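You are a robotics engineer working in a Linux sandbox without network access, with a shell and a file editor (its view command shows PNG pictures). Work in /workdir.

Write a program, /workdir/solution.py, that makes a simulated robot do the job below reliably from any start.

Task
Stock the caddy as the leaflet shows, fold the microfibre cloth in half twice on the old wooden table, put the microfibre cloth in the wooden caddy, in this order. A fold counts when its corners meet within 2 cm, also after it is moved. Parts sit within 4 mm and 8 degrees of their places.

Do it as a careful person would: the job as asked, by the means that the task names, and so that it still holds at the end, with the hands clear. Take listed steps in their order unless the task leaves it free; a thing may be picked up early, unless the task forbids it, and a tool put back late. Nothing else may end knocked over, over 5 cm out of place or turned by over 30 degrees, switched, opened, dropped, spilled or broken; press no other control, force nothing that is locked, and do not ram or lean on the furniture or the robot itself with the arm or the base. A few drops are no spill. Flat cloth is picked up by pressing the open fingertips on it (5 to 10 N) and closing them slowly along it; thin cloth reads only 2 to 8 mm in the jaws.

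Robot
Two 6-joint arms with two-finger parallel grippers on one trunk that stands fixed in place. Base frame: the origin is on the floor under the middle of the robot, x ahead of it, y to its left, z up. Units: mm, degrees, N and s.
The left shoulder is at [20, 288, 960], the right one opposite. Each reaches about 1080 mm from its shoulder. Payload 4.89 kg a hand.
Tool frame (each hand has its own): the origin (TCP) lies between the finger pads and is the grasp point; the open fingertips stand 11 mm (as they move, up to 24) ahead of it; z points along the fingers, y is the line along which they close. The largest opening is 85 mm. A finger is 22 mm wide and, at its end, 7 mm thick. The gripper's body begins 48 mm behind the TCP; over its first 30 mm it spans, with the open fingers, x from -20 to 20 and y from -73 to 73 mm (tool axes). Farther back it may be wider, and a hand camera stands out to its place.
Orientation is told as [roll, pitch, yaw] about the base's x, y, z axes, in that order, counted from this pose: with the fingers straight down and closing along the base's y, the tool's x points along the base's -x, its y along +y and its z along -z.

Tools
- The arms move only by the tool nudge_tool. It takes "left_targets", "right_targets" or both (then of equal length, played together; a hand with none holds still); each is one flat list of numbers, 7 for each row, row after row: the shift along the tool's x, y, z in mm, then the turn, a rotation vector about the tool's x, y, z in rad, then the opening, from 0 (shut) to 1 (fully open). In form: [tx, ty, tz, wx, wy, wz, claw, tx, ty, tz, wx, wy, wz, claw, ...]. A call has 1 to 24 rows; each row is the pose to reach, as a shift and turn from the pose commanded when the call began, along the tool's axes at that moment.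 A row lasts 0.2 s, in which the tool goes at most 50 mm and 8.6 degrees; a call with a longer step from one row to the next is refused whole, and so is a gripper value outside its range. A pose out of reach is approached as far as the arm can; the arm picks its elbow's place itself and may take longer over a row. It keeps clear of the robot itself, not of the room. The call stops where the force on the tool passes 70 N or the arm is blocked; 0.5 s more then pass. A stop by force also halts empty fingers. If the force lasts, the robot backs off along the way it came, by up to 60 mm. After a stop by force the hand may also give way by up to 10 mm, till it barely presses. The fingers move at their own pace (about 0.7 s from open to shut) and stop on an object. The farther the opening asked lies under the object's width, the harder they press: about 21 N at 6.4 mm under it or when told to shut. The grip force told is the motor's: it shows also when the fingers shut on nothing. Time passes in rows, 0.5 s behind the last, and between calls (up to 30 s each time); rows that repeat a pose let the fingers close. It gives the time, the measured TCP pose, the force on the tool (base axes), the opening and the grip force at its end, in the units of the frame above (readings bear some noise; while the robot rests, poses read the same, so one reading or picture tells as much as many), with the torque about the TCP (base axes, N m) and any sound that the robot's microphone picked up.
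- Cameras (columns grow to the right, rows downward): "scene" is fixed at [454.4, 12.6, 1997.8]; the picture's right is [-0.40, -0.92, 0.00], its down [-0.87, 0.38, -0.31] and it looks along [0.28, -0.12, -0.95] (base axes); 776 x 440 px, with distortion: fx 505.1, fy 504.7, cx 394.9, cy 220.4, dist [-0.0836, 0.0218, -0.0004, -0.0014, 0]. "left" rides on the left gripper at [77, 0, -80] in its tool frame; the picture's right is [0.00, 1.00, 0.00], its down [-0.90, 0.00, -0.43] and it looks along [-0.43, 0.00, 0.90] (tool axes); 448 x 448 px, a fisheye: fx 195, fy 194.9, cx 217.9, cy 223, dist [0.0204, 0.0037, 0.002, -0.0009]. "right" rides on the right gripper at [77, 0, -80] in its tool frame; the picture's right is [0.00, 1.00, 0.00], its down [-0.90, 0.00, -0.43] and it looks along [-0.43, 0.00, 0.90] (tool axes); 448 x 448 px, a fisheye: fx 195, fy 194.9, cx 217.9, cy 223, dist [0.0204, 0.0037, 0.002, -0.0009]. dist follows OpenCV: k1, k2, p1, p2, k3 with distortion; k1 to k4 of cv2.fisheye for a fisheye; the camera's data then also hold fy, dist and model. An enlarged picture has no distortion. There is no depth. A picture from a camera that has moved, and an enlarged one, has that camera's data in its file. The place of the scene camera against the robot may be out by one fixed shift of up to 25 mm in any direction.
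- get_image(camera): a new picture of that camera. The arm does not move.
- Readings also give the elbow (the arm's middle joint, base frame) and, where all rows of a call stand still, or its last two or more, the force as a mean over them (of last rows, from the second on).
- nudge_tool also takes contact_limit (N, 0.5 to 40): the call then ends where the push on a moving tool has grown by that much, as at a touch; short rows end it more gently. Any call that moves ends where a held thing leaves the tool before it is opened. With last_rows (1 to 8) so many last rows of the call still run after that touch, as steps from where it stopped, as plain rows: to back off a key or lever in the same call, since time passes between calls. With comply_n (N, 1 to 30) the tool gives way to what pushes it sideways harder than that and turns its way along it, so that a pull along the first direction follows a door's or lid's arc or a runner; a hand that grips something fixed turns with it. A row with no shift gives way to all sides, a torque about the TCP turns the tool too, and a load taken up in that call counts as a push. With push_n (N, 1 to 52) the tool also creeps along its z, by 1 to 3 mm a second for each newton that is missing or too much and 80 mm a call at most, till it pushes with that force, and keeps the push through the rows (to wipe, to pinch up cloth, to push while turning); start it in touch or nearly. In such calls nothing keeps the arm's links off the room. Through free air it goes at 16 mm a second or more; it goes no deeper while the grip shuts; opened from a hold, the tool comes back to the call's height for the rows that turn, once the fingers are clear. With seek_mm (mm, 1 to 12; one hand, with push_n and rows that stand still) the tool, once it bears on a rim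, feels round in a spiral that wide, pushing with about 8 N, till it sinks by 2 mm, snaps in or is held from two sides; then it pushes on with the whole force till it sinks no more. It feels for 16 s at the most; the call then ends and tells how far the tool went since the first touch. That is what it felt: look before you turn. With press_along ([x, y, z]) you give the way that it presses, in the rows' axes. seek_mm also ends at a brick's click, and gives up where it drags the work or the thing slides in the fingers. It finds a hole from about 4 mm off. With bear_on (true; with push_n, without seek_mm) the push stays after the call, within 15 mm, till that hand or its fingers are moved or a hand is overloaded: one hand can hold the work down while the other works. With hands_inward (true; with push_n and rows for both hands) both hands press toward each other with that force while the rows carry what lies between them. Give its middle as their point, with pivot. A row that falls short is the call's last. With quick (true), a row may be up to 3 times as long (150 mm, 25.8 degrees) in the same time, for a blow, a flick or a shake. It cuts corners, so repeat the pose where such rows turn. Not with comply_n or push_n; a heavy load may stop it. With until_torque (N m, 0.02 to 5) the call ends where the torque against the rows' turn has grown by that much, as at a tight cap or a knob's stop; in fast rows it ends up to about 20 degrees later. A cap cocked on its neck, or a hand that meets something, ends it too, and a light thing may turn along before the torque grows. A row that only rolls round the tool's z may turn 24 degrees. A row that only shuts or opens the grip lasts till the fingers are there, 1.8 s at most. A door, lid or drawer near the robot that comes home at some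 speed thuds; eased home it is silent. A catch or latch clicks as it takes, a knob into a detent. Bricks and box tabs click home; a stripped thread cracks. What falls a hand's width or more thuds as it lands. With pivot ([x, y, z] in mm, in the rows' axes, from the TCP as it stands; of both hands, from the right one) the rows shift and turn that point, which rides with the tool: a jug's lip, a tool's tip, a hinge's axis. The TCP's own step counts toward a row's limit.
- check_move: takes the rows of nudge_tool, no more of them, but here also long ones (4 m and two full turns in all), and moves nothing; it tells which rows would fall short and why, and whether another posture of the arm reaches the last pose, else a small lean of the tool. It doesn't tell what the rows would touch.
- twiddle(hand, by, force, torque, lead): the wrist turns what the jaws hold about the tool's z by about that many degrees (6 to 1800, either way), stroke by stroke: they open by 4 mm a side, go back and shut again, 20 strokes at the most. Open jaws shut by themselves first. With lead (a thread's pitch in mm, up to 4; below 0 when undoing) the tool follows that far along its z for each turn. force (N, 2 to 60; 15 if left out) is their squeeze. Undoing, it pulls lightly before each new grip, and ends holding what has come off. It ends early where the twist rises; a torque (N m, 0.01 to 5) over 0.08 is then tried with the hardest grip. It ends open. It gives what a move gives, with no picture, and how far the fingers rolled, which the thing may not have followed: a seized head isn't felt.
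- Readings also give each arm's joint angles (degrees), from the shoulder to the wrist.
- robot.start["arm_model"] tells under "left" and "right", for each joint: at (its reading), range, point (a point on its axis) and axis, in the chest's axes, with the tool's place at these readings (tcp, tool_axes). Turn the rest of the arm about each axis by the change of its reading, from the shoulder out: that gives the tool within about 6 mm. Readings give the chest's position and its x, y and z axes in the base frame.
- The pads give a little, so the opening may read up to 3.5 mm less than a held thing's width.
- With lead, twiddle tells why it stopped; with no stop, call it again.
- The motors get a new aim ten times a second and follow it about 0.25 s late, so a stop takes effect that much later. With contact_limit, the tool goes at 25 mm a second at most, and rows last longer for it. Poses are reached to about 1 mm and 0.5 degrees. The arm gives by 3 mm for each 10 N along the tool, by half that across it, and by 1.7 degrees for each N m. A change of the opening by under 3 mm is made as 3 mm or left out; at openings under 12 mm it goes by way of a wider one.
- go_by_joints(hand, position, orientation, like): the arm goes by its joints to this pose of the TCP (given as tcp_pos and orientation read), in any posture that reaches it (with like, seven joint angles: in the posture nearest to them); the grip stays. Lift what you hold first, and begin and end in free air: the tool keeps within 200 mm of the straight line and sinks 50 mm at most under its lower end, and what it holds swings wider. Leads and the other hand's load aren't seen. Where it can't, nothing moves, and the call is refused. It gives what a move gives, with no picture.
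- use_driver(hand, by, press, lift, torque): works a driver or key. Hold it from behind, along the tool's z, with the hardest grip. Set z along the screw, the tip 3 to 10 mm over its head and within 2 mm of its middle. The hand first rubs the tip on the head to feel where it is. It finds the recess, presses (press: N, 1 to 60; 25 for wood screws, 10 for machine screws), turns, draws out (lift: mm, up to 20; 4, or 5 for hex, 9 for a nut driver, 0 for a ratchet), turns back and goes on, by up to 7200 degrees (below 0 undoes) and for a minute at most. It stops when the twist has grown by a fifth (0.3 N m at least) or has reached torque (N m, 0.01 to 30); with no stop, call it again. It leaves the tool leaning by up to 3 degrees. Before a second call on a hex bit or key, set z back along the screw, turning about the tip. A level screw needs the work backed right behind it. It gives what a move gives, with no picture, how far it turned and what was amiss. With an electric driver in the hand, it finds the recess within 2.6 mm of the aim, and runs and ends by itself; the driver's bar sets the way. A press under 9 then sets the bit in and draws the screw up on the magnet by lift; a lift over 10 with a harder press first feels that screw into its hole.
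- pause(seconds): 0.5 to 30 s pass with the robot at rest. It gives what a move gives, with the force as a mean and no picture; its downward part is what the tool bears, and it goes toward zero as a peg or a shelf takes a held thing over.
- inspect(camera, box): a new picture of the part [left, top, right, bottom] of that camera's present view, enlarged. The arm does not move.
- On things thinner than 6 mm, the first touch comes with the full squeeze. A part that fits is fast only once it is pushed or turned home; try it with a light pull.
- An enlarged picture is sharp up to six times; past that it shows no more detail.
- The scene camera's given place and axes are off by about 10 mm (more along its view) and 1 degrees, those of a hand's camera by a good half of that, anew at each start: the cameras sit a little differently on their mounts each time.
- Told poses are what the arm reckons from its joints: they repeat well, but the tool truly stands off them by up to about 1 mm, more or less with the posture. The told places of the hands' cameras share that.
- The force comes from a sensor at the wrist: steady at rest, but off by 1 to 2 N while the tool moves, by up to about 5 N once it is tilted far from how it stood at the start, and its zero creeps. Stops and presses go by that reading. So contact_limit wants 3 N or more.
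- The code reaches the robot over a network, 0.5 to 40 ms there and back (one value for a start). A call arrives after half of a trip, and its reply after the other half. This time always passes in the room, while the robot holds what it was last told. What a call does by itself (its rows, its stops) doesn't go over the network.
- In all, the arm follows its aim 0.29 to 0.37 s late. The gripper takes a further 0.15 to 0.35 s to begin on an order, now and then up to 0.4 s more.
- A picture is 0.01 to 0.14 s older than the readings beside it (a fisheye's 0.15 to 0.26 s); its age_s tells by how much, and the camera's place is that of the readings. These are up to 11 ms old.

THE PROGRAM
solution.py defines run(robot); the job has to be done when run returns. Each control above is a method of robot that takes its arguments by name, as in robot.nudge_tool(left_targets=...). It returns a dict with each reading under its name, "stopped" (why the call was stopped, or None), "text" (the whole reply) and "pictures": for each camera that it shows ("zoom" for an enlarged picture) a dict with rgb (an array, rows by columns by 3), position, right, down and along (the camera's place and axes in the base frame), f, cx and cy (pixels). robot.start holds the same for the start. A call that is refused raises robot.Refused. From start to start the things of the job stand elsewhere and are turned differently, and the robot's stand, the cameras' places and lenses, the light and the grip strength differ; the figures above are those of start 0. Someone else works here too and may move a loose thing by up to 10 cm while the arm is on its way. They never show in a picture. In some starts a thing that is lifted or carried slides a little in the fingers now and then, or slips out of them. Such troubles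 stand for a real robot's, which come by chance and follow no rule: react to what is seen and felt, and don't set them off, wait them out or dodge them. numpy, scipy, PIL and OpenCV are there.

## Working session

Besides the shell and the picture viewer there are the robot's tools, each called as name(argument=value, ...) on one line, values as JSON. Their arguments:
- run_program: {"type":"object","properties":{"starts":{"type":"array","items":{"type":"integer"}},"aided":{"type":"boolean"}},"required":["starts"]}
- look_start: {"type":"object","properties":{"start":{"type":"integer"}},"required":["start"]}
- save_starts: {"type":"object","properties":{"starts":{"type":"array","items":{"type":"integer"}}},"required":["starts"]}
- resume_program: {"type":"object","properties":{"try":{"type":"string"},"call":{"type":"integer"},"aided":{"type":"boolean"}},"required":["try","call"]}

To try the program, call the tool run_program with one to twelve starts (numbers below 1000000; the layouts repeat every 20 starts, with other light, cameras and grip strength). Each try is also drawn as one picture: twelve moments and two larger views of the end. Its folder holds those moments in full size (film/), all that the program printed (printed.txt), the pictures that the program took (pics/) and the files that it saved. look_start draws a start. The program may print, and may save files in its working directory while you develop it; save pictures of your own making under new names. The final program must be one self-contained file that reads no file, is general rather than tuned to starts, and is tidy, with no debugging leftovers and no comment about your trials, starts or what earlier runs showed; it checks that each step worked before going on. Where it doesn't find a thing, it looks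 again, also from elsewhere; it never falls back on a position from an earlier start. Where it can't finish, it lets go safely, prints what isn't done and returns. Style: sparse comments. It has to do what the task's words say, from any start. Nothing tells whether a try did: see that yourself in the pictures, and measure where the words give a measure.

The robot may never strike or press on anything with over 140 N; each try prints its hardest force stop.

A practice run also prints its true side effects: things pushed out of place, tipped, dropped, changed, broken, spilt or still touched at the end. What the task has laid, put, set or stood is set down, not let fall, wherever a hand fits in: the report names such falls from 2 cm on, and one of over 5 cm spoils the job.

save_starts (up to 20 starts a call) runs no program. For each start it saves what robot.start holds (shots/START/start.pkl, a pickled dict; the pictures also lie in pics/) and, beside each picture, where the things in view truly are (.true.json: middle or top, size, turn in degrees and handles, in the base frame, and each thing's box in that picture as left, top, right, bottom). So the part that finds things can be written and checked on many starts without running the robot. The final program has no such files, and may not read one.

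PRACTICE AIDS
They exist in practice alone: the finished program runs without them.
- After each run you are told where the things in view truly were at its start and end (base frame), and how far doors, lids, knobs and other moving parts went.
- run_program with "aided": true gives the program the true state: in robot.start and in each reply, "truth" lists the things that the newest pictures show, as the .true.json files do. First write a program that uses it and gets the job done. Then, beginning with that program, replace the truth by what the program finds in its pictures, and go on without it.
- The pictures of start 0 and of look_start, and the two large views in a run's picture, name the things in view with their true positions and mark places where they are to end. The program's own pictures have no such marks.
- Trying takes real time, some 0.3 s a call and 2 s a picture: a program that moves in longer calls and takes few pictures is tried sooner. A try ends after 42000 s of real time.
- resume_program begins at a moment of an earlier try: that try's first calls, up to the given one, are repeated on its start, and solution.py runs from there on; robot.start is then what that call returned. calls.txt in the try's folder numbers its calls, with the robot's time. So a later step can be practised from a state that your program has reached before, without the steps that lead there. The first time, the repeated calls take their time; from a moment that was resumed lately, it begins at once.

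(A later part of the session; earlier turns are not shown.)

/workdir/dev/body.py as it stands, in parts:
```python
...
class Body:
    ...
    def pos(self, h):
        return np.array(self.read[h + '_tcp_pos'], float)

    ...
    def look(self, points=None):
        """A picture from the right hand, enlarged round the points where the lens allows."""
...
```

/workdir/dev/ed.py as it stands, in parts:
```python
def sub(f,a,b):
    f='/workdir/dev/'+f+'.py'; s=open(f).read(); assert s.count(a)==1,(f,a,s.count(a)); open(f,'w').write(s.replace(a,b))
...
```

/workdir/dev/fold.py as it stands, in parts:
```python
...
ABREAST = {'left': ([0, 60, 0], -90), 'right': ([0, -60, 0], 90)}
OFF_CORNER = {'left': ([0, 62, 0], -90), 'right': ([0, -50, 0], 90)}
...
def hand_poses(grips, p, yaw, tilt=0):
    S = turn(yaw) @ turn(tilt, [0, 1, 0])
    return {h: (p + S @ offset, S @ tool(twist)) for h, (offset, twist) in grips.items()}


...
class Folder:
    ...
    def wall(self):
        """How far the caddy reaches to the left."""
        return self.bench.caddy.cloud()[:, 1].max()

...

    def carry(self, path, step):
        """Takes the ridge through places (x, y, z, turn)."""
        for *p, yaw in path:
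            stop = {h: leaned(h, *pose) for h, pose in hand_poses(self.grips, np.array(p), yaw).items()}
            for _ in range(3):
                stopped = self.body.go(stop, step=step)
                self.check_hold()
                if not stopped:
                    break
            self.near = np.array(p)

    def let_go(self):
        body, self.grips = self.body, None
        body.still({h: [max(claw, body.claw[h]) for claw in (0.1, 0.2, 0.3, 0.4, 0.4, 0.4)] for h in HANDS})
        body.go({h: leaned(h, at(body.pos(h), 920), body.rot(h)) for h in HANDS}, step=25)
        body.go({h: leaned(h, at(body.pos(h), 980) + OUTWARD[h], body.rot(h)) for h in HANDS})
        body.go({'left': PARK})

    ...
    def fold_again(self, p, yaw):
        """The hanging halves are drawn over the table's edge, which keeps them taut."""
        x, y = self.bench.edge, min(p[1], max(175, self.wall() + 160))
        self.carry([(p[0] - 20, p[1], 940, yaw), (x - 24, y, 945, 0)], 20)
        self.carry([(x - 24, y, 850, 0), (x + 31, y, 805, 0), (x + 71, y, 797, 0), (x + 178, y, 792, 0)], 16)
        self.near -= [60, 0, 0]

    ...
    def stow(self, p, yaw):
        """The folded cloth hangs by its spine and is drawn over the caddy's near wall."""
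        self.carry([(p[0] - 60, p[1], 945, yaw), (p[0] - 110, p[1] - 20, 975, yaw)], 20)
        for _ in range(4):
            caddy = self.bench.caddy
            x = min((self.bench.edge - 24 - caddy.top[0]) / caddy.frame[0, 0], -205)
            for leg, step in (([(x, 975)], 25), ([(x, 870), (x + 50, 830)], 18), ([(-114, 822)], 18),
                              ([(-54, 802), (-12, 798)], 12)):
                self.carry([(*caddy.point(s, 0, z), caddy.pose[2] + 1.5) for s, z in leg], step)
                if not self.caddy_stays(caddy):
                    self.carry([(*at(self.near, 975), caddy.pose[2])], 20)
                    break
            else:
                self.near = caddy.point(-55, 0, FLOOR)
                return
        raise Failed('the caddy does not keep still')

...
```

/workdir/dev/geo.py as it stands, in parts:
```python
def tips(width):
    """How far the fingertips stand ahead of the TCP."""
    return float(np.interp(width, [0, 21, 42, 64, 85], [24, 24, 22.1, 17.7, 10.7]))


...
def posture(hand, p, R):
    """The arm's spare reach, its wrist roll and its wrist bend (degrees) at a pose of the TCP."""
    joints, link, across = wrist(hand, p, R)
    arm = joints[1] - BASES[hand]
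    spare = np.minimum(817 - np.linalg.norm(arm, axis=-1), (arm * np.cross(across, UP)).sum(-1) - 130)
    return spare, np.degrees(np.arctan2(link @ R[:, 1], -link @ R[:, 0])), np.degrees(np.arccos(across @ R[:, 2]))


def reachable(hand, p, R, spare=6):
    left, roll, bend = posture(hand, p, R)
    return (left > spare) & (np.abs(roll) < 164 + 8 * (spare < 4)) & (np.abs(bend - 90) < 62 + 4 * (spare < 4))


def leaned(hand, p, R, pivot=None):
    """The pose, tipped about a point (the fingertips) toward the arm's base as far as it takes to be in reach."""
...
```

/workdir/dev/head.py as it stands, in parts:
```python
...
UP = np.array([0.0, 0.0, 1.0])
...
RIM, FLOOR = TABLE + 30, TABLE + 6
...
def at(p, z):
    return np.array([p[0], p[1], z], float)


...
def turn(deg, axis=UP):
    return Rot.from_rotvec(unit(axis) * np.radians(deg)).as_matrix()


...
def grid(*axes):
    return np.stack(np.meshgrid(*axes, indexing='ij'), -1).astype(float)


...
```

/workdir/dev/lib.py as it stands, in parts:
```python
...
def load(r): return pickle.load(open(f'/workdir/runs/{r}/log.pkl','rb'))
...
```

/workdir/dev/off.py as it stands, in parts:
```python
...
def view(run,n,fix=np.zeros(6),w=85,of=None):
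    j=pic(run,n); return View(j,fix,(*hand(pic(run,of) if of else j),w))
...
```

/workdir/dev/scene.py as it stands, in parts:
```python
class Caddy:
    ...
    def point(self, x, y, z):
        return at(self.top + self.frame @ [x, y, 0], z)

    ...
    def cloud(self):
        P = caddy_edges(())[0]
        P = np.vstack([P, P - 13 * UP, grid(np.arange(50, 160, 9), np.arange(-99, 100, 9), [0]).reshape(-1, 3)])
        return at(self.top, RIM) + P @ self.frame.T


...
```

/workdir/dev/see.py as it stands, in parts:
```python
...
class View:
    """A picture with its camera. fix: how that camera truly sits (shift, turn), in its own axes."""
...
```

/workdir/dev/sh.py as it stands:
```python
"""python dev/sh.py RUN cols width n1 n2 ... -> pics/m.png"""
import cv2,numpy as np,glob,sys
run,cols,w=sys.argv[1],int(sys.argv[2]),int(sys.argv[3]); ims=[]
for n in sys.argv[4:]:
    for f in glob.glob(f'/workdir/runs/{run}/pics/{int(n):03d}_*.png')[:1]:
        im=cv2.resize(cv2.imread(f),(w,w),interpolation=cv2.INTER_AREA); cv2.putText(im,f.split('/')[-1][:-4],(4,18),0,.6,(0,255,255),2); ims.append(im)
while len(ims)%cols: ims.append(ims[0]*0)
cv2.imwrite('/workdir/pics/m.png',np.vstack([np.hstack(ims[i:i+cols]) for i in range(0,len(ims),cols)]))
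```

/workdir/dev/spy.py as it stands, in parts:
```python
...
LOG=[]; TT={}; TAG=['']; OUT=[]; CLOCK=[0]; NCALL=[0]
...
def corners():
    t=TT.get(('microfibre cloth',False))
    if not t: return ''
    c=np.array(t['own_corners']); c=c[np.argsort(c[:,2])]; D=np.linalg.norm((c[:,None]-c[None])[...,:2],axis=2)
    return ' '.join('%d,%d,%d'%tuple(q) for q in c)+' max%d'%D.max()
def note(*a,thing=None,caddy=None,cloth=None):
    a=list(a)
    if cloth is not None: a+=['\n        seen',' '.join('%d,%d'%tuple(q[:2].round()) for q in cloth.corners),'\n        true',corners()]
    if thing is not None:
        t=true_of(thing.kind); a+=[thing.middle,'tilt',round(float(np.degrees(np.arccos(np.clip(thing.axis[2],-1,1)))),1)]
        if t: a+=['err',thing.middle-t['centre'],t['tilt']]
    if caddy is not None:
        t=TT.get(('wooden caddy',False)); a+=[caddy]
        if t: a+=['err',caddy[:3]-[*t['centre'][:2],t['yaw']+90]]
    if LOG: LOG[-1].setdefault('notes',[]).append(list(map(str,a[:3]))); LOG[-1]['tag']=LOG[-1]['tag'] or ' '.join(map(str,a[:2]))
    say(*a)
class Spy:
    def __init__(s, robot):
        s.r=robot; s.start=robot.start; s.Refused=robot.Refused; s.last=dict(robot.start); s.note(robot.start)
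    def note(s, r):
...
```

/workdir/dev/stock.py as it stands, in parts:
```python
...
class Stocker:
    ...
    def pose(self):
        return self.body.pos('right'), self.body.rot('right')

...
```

```bash
cd /workdir; ls runs/042_start361/pics | grep zoom.png; python dev/sh.py 042_start361 3 400 $(ls runs/042_start361/pics | grep zoom.png | cut -d_ -f1); cat dev/see.py
```

```text
212_zoom.png
222_zoom.png
233_zoom.png
244_zoom.png
254_zoom.png
265_zoom.png


class Boxes:
    """Boxes in a frame, as something that hides the view."""

    def __init__(self, p, R, boxes):
        self.p, self.R, self.boxes = p, R, np.array(boxes, float)

    def blocks(self, eye, P, grow=0.0):
        o, d = (eye - self.p) @ self.R, (P - eye) @ self.R
        d = np.where(np.abs(d) < 1e-6, 1e-6, d)
        hit = np.zeros(P.shape[:-1], bool)
        for low, high in self.boxes:
            a, b = (low - grow - o) / d, (high + grow - o) / d
            enter, leave = np.minimum(a, b).max(-1), np.maximum(a, b).min(-1)
            hit |= (enter <= leave) & (enter <= 1) & (leave >= 0)
        return hit


class View:
    """A picture with its camera. fix: how that camera truly sits (shift, turn), in its own axes."""

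    def __init__(self, pic, fix, hand=None):
        self.pic, self.hand = pic, hand
        self.rgb = np.asarray(pic['rgb'])
        self.f = np.array([pic['f'], pic.get('fy', pic['f'])], float)
        self.c = np.array([pic['cx'], pic['cy']]) - 0.5
        self.fisheye = pic.get('model') == 'fisheye'
        self.told = Rot.from_matrix(np.array([pic[k] for k in ('right', 'down', 'along')], float).T)
        self.tone = np.sqrt(self.rgb.astype('f4'))
        self.tints = None
        self.mount(fix)

    def mount(self, fix):
        self.eye = np.asarray(self.pic['position'], float) + self.told.apply(fix[:3])
        self.axes = (self.told * Rot.from_rotvec(fix[3:])).as_matrix()

    def project(self, P):
        d = (P - self.eye) @ self.axes
        if self.fisheye:
            r = np.maximum(np.hypot(d[..., 0], d[..., 1]), 1e-9)
            a = np.minimum(np.arctan2(r, d[..., 2]), 1.5)
            s = a * np.polyval([*self.pic['dist'][::-1], 1], a * a) / r
        else:
            s = 1 / np.maximum(d[..., 2], 1e-3)
        return d[..., :2] * s[..., None] * self.f + self.c

    def inside(self, uv):
        ok = ((uv > 4) & (uv < np.array(self.rgb.shape[1::-1]) - 5)).all(-1)
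        return ok & (np.linalg.norm(uv - self.c, axis=-1) < 212) if self.fisheye else ok

    def sees(self, P, things=()):
        """Which points are in the picture, hidden neither by the hand nor by the things."""
        p, R, width = self.hand
        ok = self.inside(self.project(P)) & ~Boxes(p, R, hand_boxes(width)[:-1]).blocks(self.eye, P)
        for thing in things:
            ok &= ~thing.blocks(self.eye, P, 1.5)
        return ok

    def flat(self, image, P):
        uv = self.project(P).astype('f4')
        return cv2.remap(image, uv[..., 0], uv[..., 1], cv2.INTER_LINEAR, borderMode=cv2.BORDER_REPLICATE)

    def tint(self, colour):
        """How well each pixel fits a colour, from 0 to 1."""
        if self.tints is None:
            h, s, v = cv2.split(cv2.cvtColor(cv2.GaussianBlur(self.rgb.astype('f4') / 255, (0, 0), 0.6),
                                             cv2.COLOR_RGB2HSV))
            h, burnt, v = (h + 60) % 360 - 60, ramp(v, 0.9, 0.97), v / np.percentile(v, 85)
            self.tints = {name: ramp(h, a, b) * ramp(h, d, c) * ramp(s, *strong) * ramp(v, 0.06, 0.14)
                          for name, (a, b, c, d, strong) in HUES.items()}
            light_yellow = burnt * ramp(h, 48, 54) * ramp(h, 68, 62) * ramp(s, 0.14, 0.28)
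            self.tints.update(white=ramp(s, 0.36, 0.16) * ramp(v, 0.25, 0.55), any=np.ones_like(v),
                              black=ramp(v, 0.5, 0.33) * ramp(s, 0.55, 0.38), pale=1 - s,
                              grey=ramp(v, 0.85, 0.55) * ramp(s, 0.4, 0.24), burnt=burnt * ramp(s, 0.45, 0.3),
                              yellow=np.maximum(self.tints['yellow'], light_yellow))
        return self.tints[colour]

    def shows(self, colour, P):
        uv = np.clip(np.round(self.project(P)).astype(int), 0, np.array(self.rgb.shape[1::-1]) - 1)
        return self.tint(colour)[uv[..., 1], uv[..., 0]]

    def edges(self, P, T, reach, image=None):
        """The strongest edge within reach (px) of each point, across its tangent: place, normal, strength."""
        uv = self.project(P)
        t = unit(self.project(P + 0.2 * T) - uv)
        n = t[:, ::-1] * [1, -1]
        s = np.arange(-reach - 2.5, reach + 2.6, 0.5)
        cut = 0
        for k in (-1, 0, 1):
            q = ((uv + k * t)[:, None] + n[:, None] * s[:, None]).astype('f4')
            cut = cut + cv2.remap(self.tone if image is None else image, q[..., 0], q[..., 1], cv2.INTER_CUBIC,
                                  borderMode=cv2.BORDER_REPLICATE) / 3
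        g = np.linalg.norm(np.atleast_3d(gaussian_filter1d(cut, 1.5, axis=1, order=1)), axis=2)
        peaks = g * (g >= maximum_filter(g, (1, 3))) * np.exp(-0.5 * (s / reach) ** 2)
        i = np.argmax(peaks[:, 4:-4], 1) + 4
        a, b, c = (g[np.arange(len(i)), i + k] for k in (-1, 0, 1))
        off = s[i] + 0.5 * np.clip(0.5 * (a - c) / np.minimum(a - 2 * b + c, -1e-6), -1, 1)
        return uv + n * off[:, None], n, b * (b >= np.maximum(a, c))

    def contrast(self, P, T, shifts):
        """For each shift of the points, how much of them lies on edges along their tangents, from 0 to 1."""
        step = max(1.0, 1.2 * self.f[0] / np.linalg.norm(P.mean(0) - self.eye))
        n = unit(self.project(P + 0.2 * T) - self.project(P))[:, ::-1] * [step, -step]
        uv = self.project(P + shifts[:, None])
        a, b = (cv2.remap(self.tone, *cv2.split((uv + s * n).astype('f4')), cv2.INTER_LINEAR,
                          borderMode=cv2.BORDER_REPLICATE) for s in (-1, 1))
        change = np.linalg.norm(a - b, axis=2)
        return (change / (change + 1.2)).mean(1)

    def misfit(self, P, found, normals):
        return ((self.project(P) - found) * normals).sum(1)

    def support(self, P, T, mm=0.7):
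        """How well an edge bears out each point, from 0 to 1."""
        slack = max(0.8, mm * self.f[0] / np.median(np.linalg.norm(P - self.eye, axis=1)))
        found, n, strength = self.edges(P, T, 3 * slack)
        return ramp(strength, 0.04, 0.14) * ramp(np.abs(self.misfit(P, found, n)), 1.6 * slack, 0.6 * slack)


def solve(residuals, x, scale=0.7):
    """Least squares that shrugs off outliers."""
    for loss in ('soft_l1', 'cauchy'):
        x = x + least_squares(lambda d: residuals(x + d), np.zeros(len(x)), loss=loss, f_scale=scale,
                              x_scale='jac', max_nfev=25).x
    return x


def track(view, pose, outline, place, reaches, prior=None):
    """Fits pose to the picture's edges. outline(pose) gives model points and tangents, place their frame."""
    for reach in reaches:
        P, T = outline(pose)
        if len(P) < 12:
            break
        o, R = place(pose)
        scale = view.f[0] / np.median(np.linalg.norm(o + P @ R.T - view.eye, axis=1))
        found, n, strength = view.edges(o + P @ R.T, T @ R.T, max(1.5, reach * scale))
        weight = ramp(strength, 0.03, 0.15)

        def residuals(q):
            o, R = place(q)
            return np.r_[weight * view.misfit(o + P @ R.T, found, n), prior(q) if prior else []]

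        pose = solve(residuals, pose, max(0.6, 0.25 * scale))
    return pose


def caddy_frame(pose):
    return np.array([pose[0], pose[1], pose[3]]), turn(pose[2])


def caddy_edges(filled):
    """Points and tangents of the edges of the caddy's top."""
    P, T = [], []
    for kind in KINDS:
        if kind not in filled:
            x, y, r = kind.hole
            P.append([x, y, 0] + r * ring(40))
            T.append(np.cross(UP, ring(40)))
    for x0, x1, y in ((-160, 160, 103), (-154, 45, 97)):
        corners = np.array([[x0, -y, 0], [x1, -y, 0], [x1, y, 0], [x0, y, 0]], float)
        for a, b in zip(corners, np.roll(corners, -1, 0)):
            P.append(np.linspace(a, b, int(np.linalg.norm(b - a) / 5))[1:-1])
            T.append(np.tile(unit(b - a), (len(P[-1]), 1)))
    return np.vstack(P), np.vstack(T)


def caddy_guesses(view, near, span, filled, things, height):
    """The likeliest poses (x, y, yaw, height) of the caddy within span of a point."""
    cell, pad = 2.0, 100
    steps = np.arange(-int(span / cell) - pad, int(span / cell) + pad + 1) * cell
    G = grid(near[0] + steps, near[1] + steps, [height])[:, :, 0]
    seen = view.sees(G, things).astype('f4')
    flat = cv2.GaussianBlur(view.flat(view.tone, G), (0, 0), 0.7)
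    gx, gy = np.gradient(flat, axis=(0, 1))
    energy = (gx * gx + gy * gy).sum(2) + 0.05
    fields = [cv2.GaussianBlur(f.sum(2) / energy * seen, (0, 0), 0.7) for f in (gx * gx - gy * gy, 2 * gx * gy)]
    P, T = caddy_edges(filled)
    guesses = []
    for yaw in np.arange(-42, 42.1, 1.5):
        i, j = np.round((P @ turn(yaw).T)[:, :2] / cell + pad).astype(int).T
        t = T @ turn(yaw).T
        masks = np.zeros((3, 2 * pad + 1, 2 * pad + 1), 'f4')
        masks[:, i, j] = t[:, 1] ** 2 - t[:, 0] ** 2, -2 * t[:, 0] * t[:, 1], np.ones(len(t))
        a, b, count = (cv2.matchTemplate(f, m, cv2.TM_CCORR) for f, m in zip(fields + [seen], masks))
        score = (a + b) / np.maximum(count, 0.45 * len(P))
        for _ in range(2):
            i, j = np.unravel_index(score.argmax(), score.shape)
            guesses.append((score[i, j], np.r_[G[i + pad, j + pad, :2], yaw, height]))
            score[max(i - 2, 0):i + 3, max(j - 2, 0):j + 3] = 0
    return [pose for _, pose in sorted(guesses, key=lambda g: -g[0])[:4]]


def fit_caddy(view, pose, filled, things, loose=False):
    """Refines a pose of the caddy (its height too, if loose) and rates it from 0 to 1."""
    P, T = caddy_edges(filled)

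    def outline(q):
        o, R = caddy_frame(q)
        ok = view.sees(o + P @ R.T, things)
        return P[ok], T[ok]

    height = pose[3]
    pose = track(view, pose, outline, lambda q: caddy_frame(q if loose else [*q[:3], height]),
                 (5, 4, 3, 2, 1.5) if loose else (2.5, 2, 1.2), lambda q: [0.01 * (q[3] - height)])
    (p, t), (o, R) = outline(pose), caddy_frame(pose)
    if len(p) < 40:
        return pose, 0.0
    return pose, view.support(o + p @ R.T, t @ R.T, 1.2 if loose else 0.7).sum() / max(len(p), 0.3 * len(P))


def find_caddy(view, near, span, filled=(), things=(), height=RIM, loose=False):
    guesses = caddy_guesses(view, near, span, filled, things, height)
    return max((fit_caddy(view, g, filled, things, loose) for g in guesses), key=lambda fit: fit[1])


def calibrate(views, poses):
    """The camera's true mounting and the caddy's pose from several views of it, with the share of edges that agree."""
    P, T = caddy_edges(())
    poses = list(poses)
    x = np.r_[np.zeros(6), np.mean(poses, 0)]
    for reach in (4, 2.5):
        marks = []
        for view, pose in zip(views, poses):
            o, R = caddy_frame(pose)
            ok = view.sees(o + P @ R.T)
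            found, n, strength = view.edges(o + P[ok] @ R.T, T[ok] @ R.T, reach)
            marks.append((P[ok][strength > 0.08], found[strength > 0.08], n[strength > 0.08]))

        def residuals(x):
            o, R = caddy_frame(x[6:])
            for view in views:
                view.mount(x[:6] * MOUNT)
            return np.concatenate([v.misfit(o + p @ R.T, found, n) for v, (p, found, n) in zip(views, marks)])

        x = solve(residuals, x)
        agree = np.split(np.abs(residuals(x)) < 1.5, np.cumsum([len(m[0]) for m in marks])[:-1])
        poses = [x[6:]] * len(views)
    return x[:6] * MOUNT, x[6:], min(a.mean() for a in agree)


MOUNT = np.array([1, 1, 1, 0.003, 0.003, 0.003])
```

View /workdir/pics/m.png

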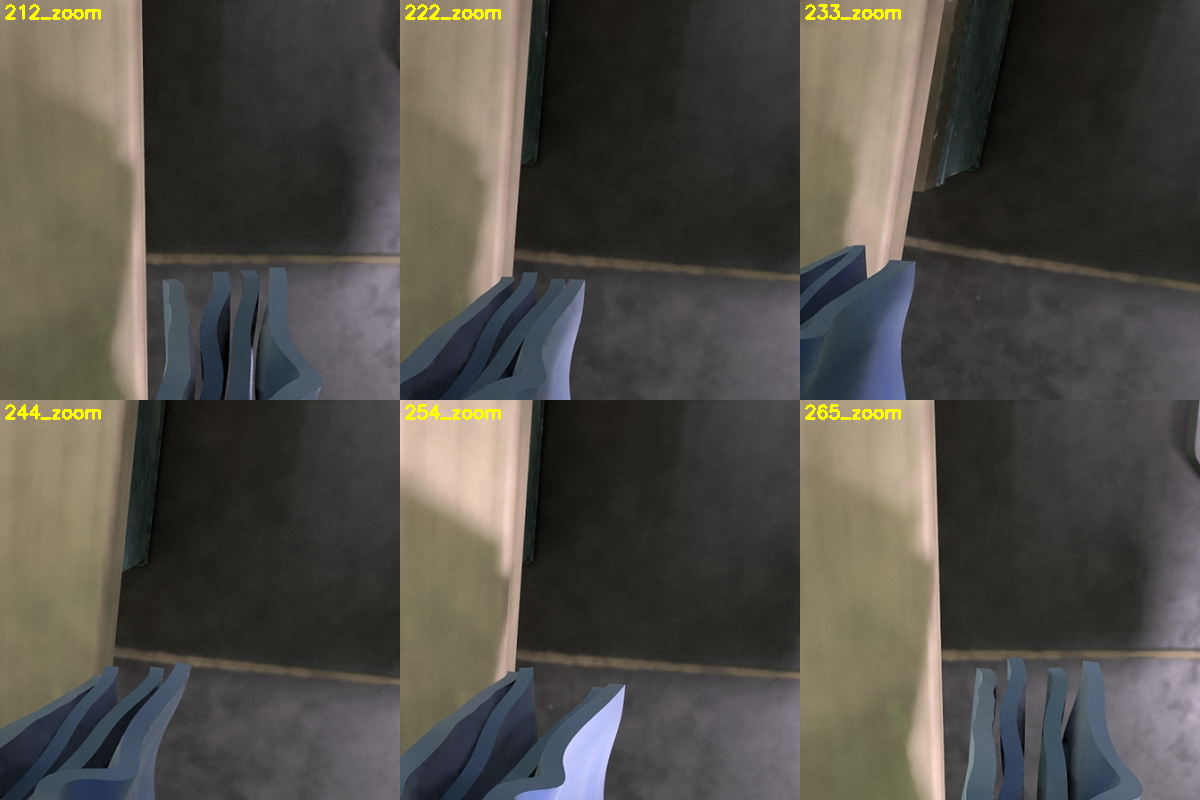

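```bash
cd /workdir && cat dev/lib.py; cat > dev/t_hang.py <<'E'
import sys,glob,pickle,re,numpy as np,cv2
src=''.join(open(f'/workdir/dev/{f}.py').read() for f in 'head geo see items scene body bench stock fold'.split())
exec(src); note=lambda *a,**k:None
np.set_printoptions(precision=1,suppress=True,linewidth=200)
def hangs(runs):
    for run in runs:
        for d in sorted(glob.glob(f'/workdir/runs/{run}_start*')):
            try: LOG,TT=pickle.load(open(d+'/log.pkl','rb'))
            except Exception: continue
            T=[l for l in open(d+'/notes.txt') if 'TRIAL' in l]
            H=[e for e in LOG if e['tag']=='hang']
            for e,l in zip(H,T):
                t=[t for t in e['truth'] or [] if 'cloth' in t['name']]
                laid=np.array([[int(v) for v in q.split(',')] for q in l.split('>')[1].split('D')[0].split()])
                yield d.split('/')[-1],e,TT.get('fix'),(np.array(t[0]['own_corners'])[[2,3,0,1]] if t else None),laid
if __name__=='__main__':
    D=[];ims=[]
    for d,e,fix,c,laid in hangs(['037','038']):
        if c is None: print(d,'no truth'); continue
        v=View(e['pic'],fix); q=c-v.eye; a=212*q[:,1]/-q[:,2]
        D.append([a[0]-a[3],*(c[0]-c[3]),*laid[0]]); ims.append(e['pic']['rgb'])
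    D=np.array(D); print(len(D)); print(D[::3])
    ok=D[:,5]<20
    for k,n in ((4,'x'),(5,'y')):
        p=np.polyfit(D[ok,0],D[ok,k],1); print(n,p,np.std(D[ok,k]-np.polyval(p,D[ok,0])))
    S=[cv2.resize(im[:im.shape[0]//2,im.shape[1]//6:-im.shape[1]//6],(240,180),interpolation=cv2.INTER_AREA)[...,::-1] for im in ims[::3]][:30]
    while len(S)%6: S.append(S[0]*0)
    cv2.imwrite('/workdir/pics/m.png',np.vstack([np.hstack(S[i:i+6]) for i in range(0,len(S),6)]))
E
python dev/t_hang.py
```

```text
import sys,pickle,os,time
for f in os.environ.get('PARTS','head geo see').split():
    exec(open(f'/workdir/dev/{f}.py').read())
np.set_printoptions(precision=2, suppress=True, linewidth=200)
def load(r): return pickle.load(open(f'/workdir/runs/{r}/log.pkl','rb'))
def V(e,fix=np.zeros(6)): return View(e['pic'],fix,(e['p'],e['R'],e['w']))
def sheet(ims,cols,name='pics/m.png'):
    h=max(i.shape[0] for i in ims); w=max(i.shape[1] for i in ims)
    ims=[np.pad(i,((0,h-i.shape[0]),(0,w-i.shape[1]),(0,0))) for i in ims]
    while len(ims)%cols: ims.append(ims[0]*0)
    cv2.imwrite(name,np.vstack([np.hstack(ims[i:i+cols]) for i in range(0,len(ims),cols)])[...,::-1])
def dots(im,uv,col=(0,255,255),k=1):
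    for u in uv*k+(k-1)/2:
        if 0<=u[0]<im.shape[1]-.5 and 0<=u[1]<im.shape[0]-.5: im[int(round(u[1])),int(round(u[0]))]=col
    return im
kind=lambda n:([k for k in KINDS if k.name.split()[-1] in n]+[None])[0]
def logs(): 
    F=pickle.load(open('/workdir/dev/fix.pkl','rb'))
    for s in range(4):
        L,T=load(f'014_start{s}'); yield s,[e for e in L if e['pic'].get('model')=='fisheye'],T,F[s]
    for s in (4,5,6,7,8,9,14,19):
        L,T=load(f'016_start{s}'); yield s,L,T,T['fix']
def truths(T): return {kind(n).name:Thing(kind(n),at(t['centre'],t['foot_top_z'][0])) for k,t in T.items() if isinstance(k,tuple) for n in [k[0]] if kind(n) and 'oil can' not in n and 'green oil' not in n and t['size'][2]<125 and 'vice' not in n}
91
[[  0.4  33.    7.  -23.  -11.    8. ]
 [ 14.6  39.   28.  -48.  -40.   30. ]
 [ -5.4  39.   -3.  -11.    3.   -3. ]
 [ -9.   43.   -6.  -13.    4.   -6. ]
 [ -0.7  45.    3.  -11.    0.    0. ]
 [  1.9  30.    9.  -22.   -7.    7. ]
 [  2.8  31.    9.  -21.   -6.    8. ]
 [ -6.3  42.    1.  -24.   -9.    3. ]
 [ -2.9  23.    5.  -25.   -9.    4. ]
 [  1.9  32.    9.  -25.  -13.   11. ]
 [ -0.5  27.    9.  -30.  -18.    6. ]
 [  6.9  17.   23.  -49.  -35.   19. ]
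 [  4.9  39.    9.  -14.   -5.    7. ]
 [  6.8  37.   15.  -30.  -17.   15. ]
 [  9.6  30.   22.  -40.  -26.   22. ]
 [ 10.6  20.   27.  -62.  -52.   31. ]
 [-12.9  36.   -9.  -18.   -3.   -8. ]
 [ -4.2  25.    2.  -22.   -5.    1. ]
 [ -9.2  34.   -3.  -22.   -8.   -3. ]
 [-13.6  26.  -10.  -17.    2.  -14. ]
 [ -0.2  41.    3.  -14.   -3.    5. ]
 [  1.3  46.    4.  -12.   -1.    3. ]
 [  5.9  40.    9.  -12.   -2.   11. ]
 [ -0.8  41.    3.  -15.    0.    1. ]
 [ -7.2  33.   -4.  -13.    2.   -3. ]
 [ -4.2  28.    2.  -23.   -9.    4. ]
 [ -3.7  37.    0.  -15.    2.   -2. ]
 [  1.5  34.    6.  -15.    1.    4. ]
 [ -5.   38.   -1.  -15.    1.   -4. ]
 [ -0.9  46.    2.  -13.    1.    1. ]
 [ -4.9  37.   -3.   -9.    7.   -5. ]]
x [-0.7 -6.3] 6.6365775658896125
y [1.2 5. ] 2.983043037026555
```

View /workdir/pics/m.png

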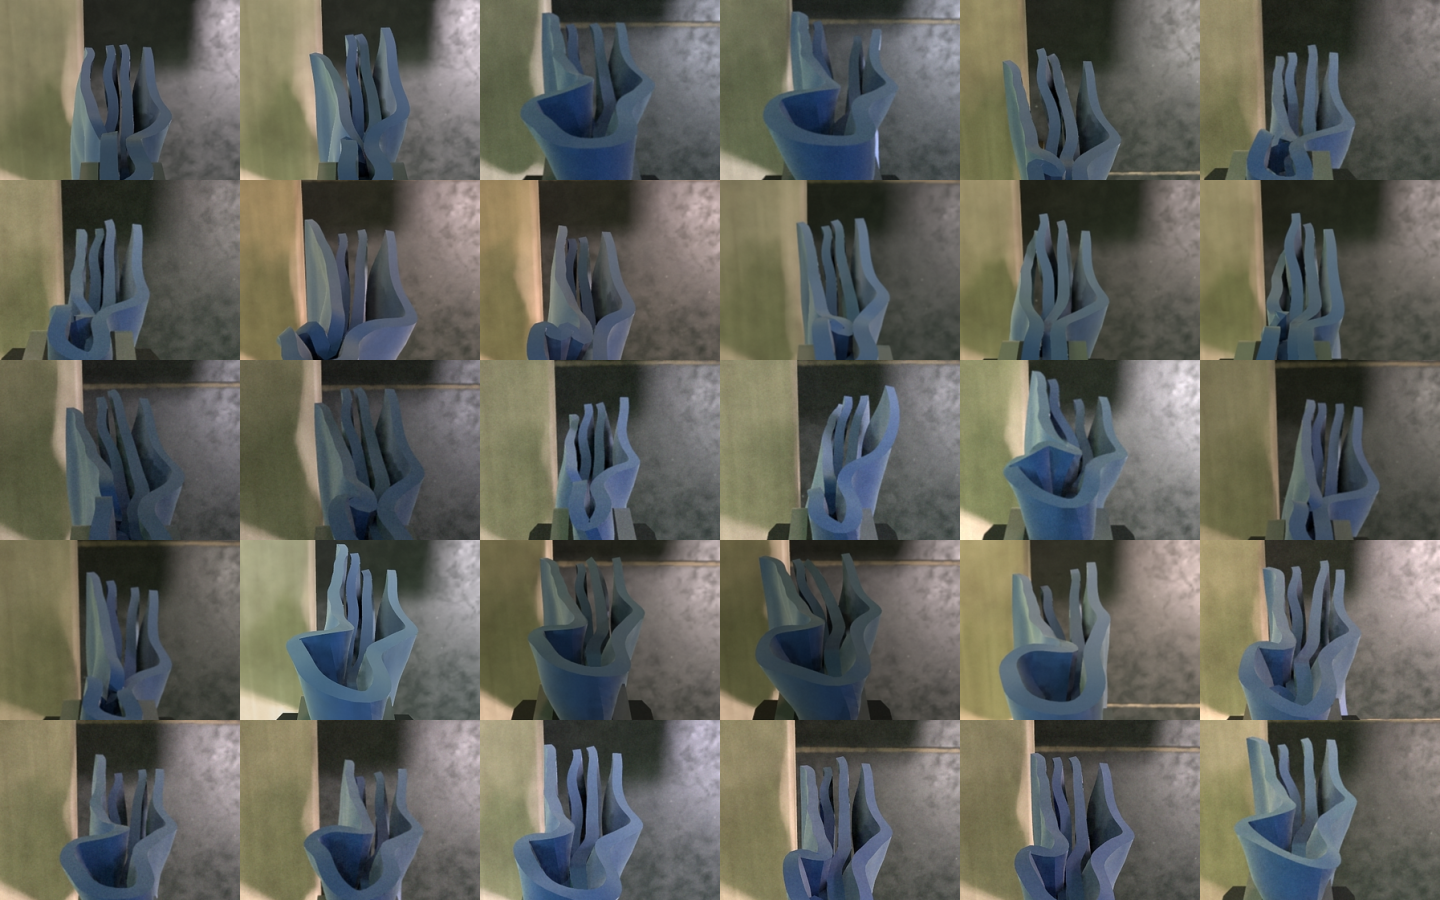

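```bash
cd /workdir && cat > dev/t_hang2.py <<'E'
exec(open('/workdir/dev/t_hang.py').read().split("if __name__")[0])
D=[]
T=[l for run in ('037','038') for d in sorted(glob.glob(f'/workdir/runs/{run}_start*')) for l in open(d+'/notes.txt') if 'TRIAL' in l]
for (d,e,fix,c,laid),l in zip(hangs(['037','038']),T):
    before=[int(v) for v in l.split('|')[1].split()[0].split(',')]; name,k,j=l.split('TRIAL')[1].split()[:3]
    v=View(e['pic'],fix); q=c-v.eye; a=212*q[:,1]/-q[:,2]
    if int(j)<2 and np.hypot(*before)<14:
        D.append([a[0]-a[3],*laid[0]]); print(name,k,j,before,laid[0],(a-a[3])[:3],(c[0]-c[3])[1:],'%.1f'%q[3,1])
D=np.array(D)
for gain in (0,.6,.8,1,1.2):
  for a0 in (-6,-4,-2):
    s=np.clip(gain*(D[:,0]-a0),-3,7); r=np.hypot(D[:,1]+s,D[:,2]-s); print(gain,a0,'mean %.1f pass %.2f max %.0f'%(r.mean(),(r<9).mean(),r.max()))
E
python dev/t_hang2.py
```

```text
G 0 0 [4, -4] [-11   8] [ 0.4 -0.8 -1.7] [  7. -23.] 60.9
G 0 1 [-11, 8] [-22  17] [ 5.5 -0.1  0.4] [ 16. -35.] 57.7
H 1 0 [6, -5] [ 4 -5] [-8.2 -0.7 -0.4] [ -6. -10.] 50.9
H 1 1 [4, -5] [ 3 -3] [-5.4  0.7  0.5] [ -3. -11.] 48.5
K 2 0 [-1, 4] [2 0] [-3.8 -9.2 -8.3] [  1. -13.] 80.1
K 2 1 [2, 0] [1 0] [-1.9 -7.4 -4.6] [  2. -12.] 68.8
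G 3 0 [-3, 10] [-7  7] [ 1.9  0.6 -4.4] [  9. -22.] 65.1
G 3 1 [-7, 7] [-6  8] [ 2.7  2.6 -3.2] [  9. -21.] 59.6
H 4 0 [1, -1] [-5  0] [-4.6 -0.1 -1.1] [  0. -15.] 66.0
H 4 1 [-5, 0] [-9  3] [-6.3  1.  -0.9] [  1. -24.] 62.7
K 5 0 [0, 2] [-4  2] [-2.6 -0.1 -2.5] [  1. -13.] 59.0
K 5 1 [-4, 2] [-13  12] [3.3 4.5 0.1] [ 12. -28.] 60.9
G 6 0 [-1, 1] [-18   6] [ -0.5 -10.1  -6.3] [  9. -30.] 67.0
H 7 0 [-4, 5] [-3 -1] [-4.1 -5.5 -3.8] [  1. -18.] 57.3
K 8 0 [-1, 6] [-5  7] [ 4.9 -0.9 -4.5] [  9. -14.] 57.9
K 8 1 [-5, 7] [-16  15] [ 5.2 -1.7 -2.2] [ 14. -29.] 57.8
G 9 0 [0, 2] [-15  15] [5.4 4.7 1.6] [ 14. -27.] 63.5
H 10 0 [-6, 2] [-3 -5] [-7.  -4.6  1.9] [ -3. -19.] 52.0
H 10 1 [-3, -5] [-4 -6] [-12.3  -8.7   0.8] [ -8. -19.] 56.1
K 11 0 [-3, 3] [-5  1] [-4.2 -2.9 -2.5] [  2. -22.] 62.3
K 11 1 [-5, 1] [-7  0] [-5.6 -3.  -1. ] [  2. -26.] 63.1
P 0 0 [5, -6] [ 2 -9] [-9.5 -5.5 -0.4] [ -7. -12.] 50.9
P 0 1 [2, -9] [  2 -14] [-13.6  -8.8   0.5] [-10. -17.] 51.5
P 1 0 [-3, 6] [-3  5] [-0.2  2.5  0.3] [  3. -14.] 50.1
P 1 1 [-3, 5] [-2  4] [0.6 3.7 1.3] [  4. -16.] 45.8
P 2 0 [-4, 13] [-5 11] [ 4.4 10.1  2.5] [  8. -15.] 46.6
P 2 1 [-5, 11] [-3 10] [4.2 9.8 2.8] [  8. -15.] 49.4
P 3 0 [3, 1] [1 1] [-1.2 -1.7 -5.7] [  2. -12.] 58.3
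P 3 1 [1, 1] [0 1] [-0.8 -1.8 -4.5] [  3. -15.] 55.1
P 4 0 [5, -4] [ 2 -3] [-7.2  3.7  1.5] [ -4. -13.] 62.3
P 4 1 [2, -3] [-1 -2] [-7.9  1.8  0.6] [ -4. -15.] 67.1
P 6 0 [6, -4] [ 5 -4] [-4.5 -0.5 -3.8] [ -2. -10.] 56.5
P 6 1 [5, -4] [ 2 -2] [-4.6 -1.4 -4.3] [ -1. -14.] 55.8
P 7 0 [2, 3] [-3  1] [-2.2  2.3 -0.4] [  1. -15.] 41.8
P 8 0 [2, 5] [1 4] [ 1.5  2.5 -3.4] [  6. -15.] 61.1
P 8 1 [1, 4] [0 1] [ 1.9  3.2 -2.4] [  7. -16.] 64.6
P 9 0 [6, -4] [ 4 -3] [-5.2  0.3 -1.7] [ -3. -11.] 53.6
P 9 1 [4, -3] [1 0] [-2.6  2.5 -0.7] [  0. -12.] 51.5
P 14 0 [4, -1] [2 2] [-3.7  5.1  2.3] [ -1. -11.] 58.0
P 19 0 [7, -3] [ 7 -5] [-4.9 -0.7 -1.8] [-3. -9.] 54.1
0 -6 mean 7.8 pass 0.68 max 28
0 -4 mean 7.8 pass 0.68 max 28
0 -2 mean 7.8 pass 0.68 max 28
0.6 -6 mean 5.9 pass 0.80 max 18
0.6 -4 mean 5.9 pass 0.80 max 20
0.6 -2 mean 6.2 pass 0.78 max 22
0.8 -6 mean 5.9 pass 0.82 max 18
0.8 -4 mean 5.6 pass 0.82 max 18
0.8 -2 mean 5.8 pass 0.78 max 19
1 -6 mean 6.1 pass 0.80 max 18
1 -4 mean 5.6 pass 0.85 max 18
1 -2 mean 5.6 pass 0.78 max 18
1.2 -6 mean 6.3 pass 0.80 max 18
1.2 -4 mean 5.6 pass 0.80 max 18
1.2 -2 mean 5.6 pass 0.80 max 18
```

```bash
cd /workdir; cat dev/scene.py | sed -n 55,113p; cat > dev/t_hang3.py <<'E'
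exec(open('/workdir/dev/t_hang.py').read().split("if __name__")[0])
def ends_of(view,patch,floor=False):
    r,g,b=cv2.split(cv2.GaussianBlur(view.flat(view.tone,patch),(0,0),1))
    blue=((b+g)/2-r)/(b+r) if floor else (b-r)/(b+r)
    mask=blue>(np.percentile(blue[:,:20],80)+0.035 if floor else np.median(blue[:,:20])+0.07)
    mask=cv2.morphologyEx(mask.astype('u1'),cv2.MORPH_OPEN,np.ones((5,5)))
    ends=np.where(mask.any(1),mask.argmax(1)/2,99)
    flat=np.flatnonzero((maximum_filter(ends,7)+maximum_filter(-ends,7)<3)&(ends<ends.min()+16))
    return blue,mask,ends,flat
if __name__=='__main__':
  S=[];E=[]
  for d,e,fix,c,laid in hangs(['037','038']):
    v=View(e['pic'],fix); q=c-v.eye; a=225*q[:,1]/-q[:,2]
    patch=e['p']+grid(np.arange(-60,60,.5),np.arange(-55,20,.5),[-145])[:,:,0]
    blue,mask,ends,flat=ends_of(v,patch,True)
    m=ends[flat[-1]]-ends[flat[0]]; E.append(m-(a[0]-a[3]))
    if abs(E[-1])>2.5:
        im=v.flat(v.rgb,patch).copy(); im[np.arange(240),np.minimum(ends*2,149).astype(int)]=255,255,0; im[flat,(ends[flat]*2).astype(int)]=255,0,0
        S.append(im.transpose(1,0,2)[...,::-1])
  E=np.array(E); print(E, np.median(E), (abs(E)>2.5).sum())
  S=S[:24]
  while len(S)%6: S.append(S[0]*0)
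  cv2.imwrite('/workdir/pics/m.png',np.vstack([np.hstack(S[i:i+6]) for i in range(0,len(S),6)]))
E
python dev/t_hang3.py
```

```text
        if rating.max() > best[0]:
            best = rating.max(), feet[rating.argmax()], yaw
    return best[1], best[2], best[0]


def leaflet_cloud(foot, yaw):
    front = page(*np.meshgrid(np.linspace(-1.02, 1.02, 36), np.linspace(0, 1, 24))) - [5, 0, 0]
    return foot + np.vstack([front, front[np.abs(front[:, 1]) > 205] * [-1, 1, 1]]) @ turn(yaw).T


def find_edge(views, caddy):
    """The x of the table's near edge, and a rating."""
    xs = np.arange(caddy.top[0] - 420, caddy.top[0] - 140)
    G = grid(xs, caddy.top[1] + np.arange(-160, 480, 8), [TABLE])[:, :, 0]
    total, count = np.zeros((2, len(xs)))
    for view in views:
        seen = view.sees(G, [caddy])
        near, far = (sum(view.flat(view.tone[..., 0], G + [s * d, 0, 0]) for d in (2, 5, 9)) / 3 for s in (-1, 1))
        total += (seen * np.tanh((far - near) / 2)).sum(1)
        count += seen.sum(1)
    rating = gaussian_filter1d(total / (count + 20), 2)
    return float(xs[rating.argmax()]), rating.max()


def find_cloth(view, near, things):
    """The cloth's outline, and the share of it that is in plain view."""
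    steps = np.arange(-330, 331)
    G = grid(near[0] + steps, near[1] + steps, [TABLE + 8])[:, :, 0]
    blue = view.flat(view.tone[..., 2] - view.tone[..., 0], G)
    seen = cv2.resize(view.sees(G[::4, ::4], things).astype('u1'), blue.shape, interpolation=cv2.INTER_NEAREST)
    sure = (view.flat(view.tint('blue'), G) > 0.7) & (seen > 0)
    if sure.sum() < 3000:
        return None, 0.0
    mask = view.flat(cv2.dilate(view.tint('blue'), np.ones((5, 5))), G) > 0.8
    mask &= blue > 0.3 * np.median(blue[sure]) - 0.3
    mask = cv2.morphologyEx(mask.astype('u1') * seen, cv2.MORPH_OPEN, np.ones((5, 5), 'u1'))
    contours = [c[:, 0] for c in cv2.findContours(mask, cv2.RETR_EXTERNAL, cv2.CHAIN_APPROX_NONE)[0]
                if cv2.contourArea(c) > 3000]
    if not contours:
        return None, 0.0
    j, i = max(contours, key=lambda c: cv2.contourArea(c) * np.exp(-np.linalg.norm(c.mean(0) - 330) / 150)).T
    return G[i, j], cv2.erode(seen, np.ones((9, 9), 'u1'), borderValue=0)[i, j].mean()


class Patch:
    """A four-cornered piece of cloth. corners: near left, near right, far right, far left."""

    def __init__(self, outline):
        points = outline[:, :2].astype('f4')
        yaw = (cv2.minAreaRect(points)[2] + 45) % 90 - 45
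        ways = np.array([[-1, 1, 0], [-1, -1, 0], [1, -1, 0], [1, 1, 0]]) @ turn(yaw).T
        reach = outline @ ways.T
        self.corners = nl, nr, fr, fl = np.array([outline[r > r.max() - 2.5].mean(0) for r in reach.T])
        self.outline, self.middle = outline, self.corners.mean(0)
        self.yaw = heading(fr + fl - nr - nl)
        self.frame = turn(self.yaw)
        self.sides = np.linalg.norm(self.corners - np.roll(self.corners, -1, 0), axis=1)
        self.size = np.array([self.sides[1::2].mean(), self.sides[::2].mean()])
        self.area = cv2.contourArea(points)
[ -0.4   1.2   1.1   0.  -13.8  -0.3   1.2   0.4   0.3   0.   -0.5   2.    1.7   1.2   4.9   1.   -0.3  -0.3   0.6  -0.1   0.9  -0.3   1.    2.4  -0.4   1.3  -3.   -1.5  -3.7  -0.1  -9.5   0.7 -15.8
 -16.4 -17.9   0.3   0.8   1.5   1.    0.8   0.2  -1.7 -11.2  -4.4  -0.8 -10.7  -1.5   0.1  -0.3  -0.   -1.8   0.5  -0.6   2.8  -0.3   0.7   0.6   1.4  12.9  13.    1.7   0.9   0.5   1.1   0.8   0.5
   1.3  -0.2   0.3   0.4   0.6   0.4   9.6  22.4   0.9  -0.6   1.3   0.3   0.4   1.1   5.3   0.4  -0.1   0.9   0.3   1.    0.7   9.4   1.4   0.9   0.7] 0.4659571968313614 18
```

View /workdir/pics/m.png

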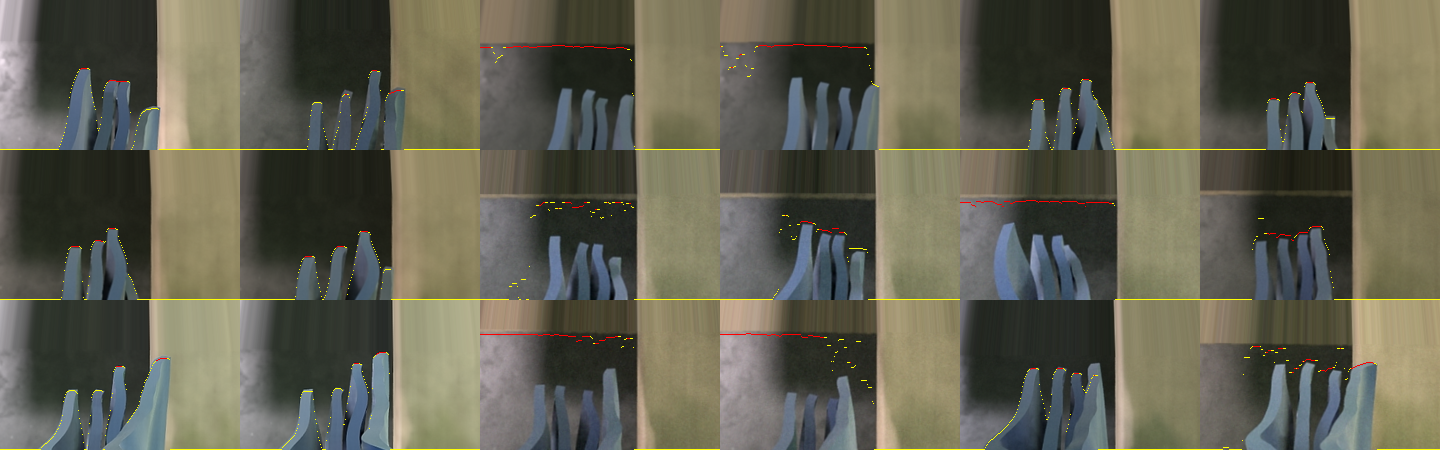

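```bash
cd /workdir && cp dev/fold.py bak/fold_042.py && cp dev/scene.py bak/scene_042.py && cat dev/ed.py && cat > /tmp/ed1.py <<'E'
exec(open('/workdir/dev/ed.py').read())
sub('scene','''class Patch:
''','''def layer_ends(view, patch):
    """Where the layers of a hanging cloth end along a patch's second axis (0.5 mm cells), first and last layer."""
    red, _, blue = cv2.split(cv2.GaussianBlur(view.flat(view.tone, patch), (0, 0), 1))
    tint = (blue - red) / (blue + red + 1)
    mask = cv2.morphologyEx((tint > np.median(tint[:, :20]) + 0.07).astype('u1'), cv2.MORPH_OPEN, np.ones((5, 5)))
    ends = np.where(mask.any(1), mask.argmax(1) / 2, 99)
    level = np.flatnonzero((maximum_filter(ends, 7) + maximum_filter(-ends, 7) < 3) & (ends < ends.min() + 18))
    return ends[level[[0, -1]]] if ends.min() > 3 and len(level) and 30 < np.ptp(level) < 160 else None


class Patch:
''')
sub('fold','''    def carry(self, path, step):
        """Takes the ridge through places (x, y, z, turn)."""
        for *p, yaw in path:
            stop = {h: leaned(h, *pose) for h, pose in hand_poses(self.grips, np.array(p), yaw).items()}
''','''    def carry(self, path, step, roll=0):
        """Takes the ridge through places (x, y, z, turn), with the right hand rolled about it."""
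        for *p, yaw in path:
            poses, S = hand_poses(self.grips, np.array(p), yaw), turn(roll, turn(yaw)[:, 1])
            q, R = poses['right']
            poses['right'] = q + tips(0) * (S @ UP - UP), S @ R
            stop = {h: leaned(h, *pose) for h, pose in poses.items()}
''')
sub('fold','''    def let_go(self):
''','''    def evening_roll(self, y, even):
        """Hangs the cloth over the table and looks at its corners. Rolling the right hand shifts the layers against
        each other; returns the roll that brings the corners together."""
        self.carry([(self.bench.edge + 100, y, 975, 0)], 20)
        self.body.robot.pause(seconds=0.5)
        patch = self.body.pos('right') + grid(np.arange(-60, 60, 0.5), np.arange(-55, 20, 0.5), [-145])[:, :, 0]
        ends = layer_ends(self.body.look(patch[::20, ::20].reshape(-1, 3)), patch)
        note('ends', ends, even, hang=True)
        return 0 if ends is None else 5 * (ends[0] - ends[1] + even)

    def let_go(self):
''')
sub('fold','''        self.carry([(p[0] - 20, p[1], 940, yaw), (x - 24, y, 945, 0)], 20)
        self.carry([(x - 24, y, 850, 0), (x + 31, y, 805, 0), (x + 71, y, 797, 0), (x + 178, y, 792, 0)], 16)
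''','''        self.carry([(p[0] - 20, p[1], 940, yaw)], 20)
        roll = np.clip(self.evening_roll(y, -4), -35, 25)
        self.carry([(x - 24, y, 945, 0)], 20, roll)
        self.carry([(x - 24, y, 850, 0), (x + 31, y, 805, 0), (x + 71, y, 797, 0), (x + 178, y, 792, 0)], 16, roll)
        note('laid', roll, hang=True)
''')
sub('fold','''        self.carry([(p[0] - 60, p[1], 945, yaw), (p[0] - 110, p[1] - 20, 975, yaw)], 20)
''','''        self.carry([(p[0] - 60, p[1], 945, yaw)], 20)
        roll = np.clip(self.evening_roll(min(p[1], max(175, self.wall() + 160)), -4), -35, 0)
''')
sub('fold','''caddy.pose[2] + 1.5) for s, z in leg], step)
''','''caddy.pose[2] + 1.5) for s, z in leg], step, roll)
''')
sub('fold','''                    self.carry([(*at(self.near, 975), caddy.pose[2])], 20)
''','''                    self.carry([(*at(self.near, 975), caddy.pose[2])], 20, roll)
''')
sub('fold','''                self.near = caddy.point(-55, 0, FLOOR)
''','''                self.near = caddy.point(-55, 0, FLOOR)
                note('laid', roll, hang=True)
''')
sub('spy','''def note(*a,thing=None,caddy=None,cloth=None):
    a=list(a)
''','''SPY=[]
def note(*a,thing=None,caddy=None,cloth=None,hang=False):
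    a=list(a)
    if hang and SPY and 'truth' in SPY[0].start:
        for cam in ('right','left','scene'):
            t=[t for t in SPY[0].r.get_image(camera=cam)['truth'] if 'cloth' in t['name']]; NCALL[0]+=1
            if t: c=np.array(t[0]['own_corners'])[[2,3,0,1]]; a+=['L4',c[3],'|',' '.join('%d,%d,%d'%tuple(q) for q in (c-c[3])[:3])]; break
''')
sub('spy','''s.r=robot; s.start''','''SPY[:]=[s]; s.r=robot; s.start''')
E
python /tmp/ed1.py && cat > dev/t_roll.py <<'E'
exec(open('/workdir/dev/t_hang.py').read().split("def hangs")[0])
import json
for s in range(20):
    T=[t for f in glob.glob(f'/workdir/shots/{s}/**/*.true.json',recursive=True) for t in json.load(open(f))]
    if T and isinstance(T[0],str): print(T[:5]); break
    c=[t for t in T if t['name']=='wooden caddy' and 'centre' in t][0]; tb=[t for t in T if 'table' in t['name']][0]
    caddy=Caddy([*c['centre'][:2],c['yaw']+90,RIM]); edge=tb['top'][0]-401; x=min((edge-24-caddy.top[0])/caddy.frame[0,0],-205)
    out=[]
    def sp(p,yaw,roll,G):
        q,R=hand_poses(G,np.array(p,float),yaw)['right']; S=turn(roll,turn(yaw)[:,1]); q,R=q+24*(S@UP-UP),S@R
        a=posture('right',q,R); return '%d%s'%(a[0],'' if reachable('right',q,R) else '!(%d,%d)'%a[1:])
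    y=max(175,caddy.cloud()[:,1].max()+160)
    print(s,int(edge),int(y),[sp(caddy.point(a,0,z),caddy.pose[2],-35,OFF_CORNER) for a,z in ((x,975),(x,870),(-12,798))],'meas',sp((edge+100,y,975),0,0,OFF_CORNER),
      [[sp(p,0,r,ABREAST) for p in ((edge-24,y,945),(edge+178,y,792))] for r in (-35,25)])
E
python dev/t_roll.py
```

```text
def sub(f,a,b):
    f='/workdir/dev/'+f+'.py'; s=open(f).read(); assert s.count(a)==1,(f,a,s.count(a)); open(f,'w').write(s.replace(a,b))
def between(f,a,b,new):
    f='/workdir/dev/'+f+'.py'; s=open(f).read(); i=s.index(a); j=s.index(b,i) if b else len(s); open(f,'w').write(s[:i]+new+s[j:])
['time_s', 'things', 'time_s', 'things', 'time_s']
```

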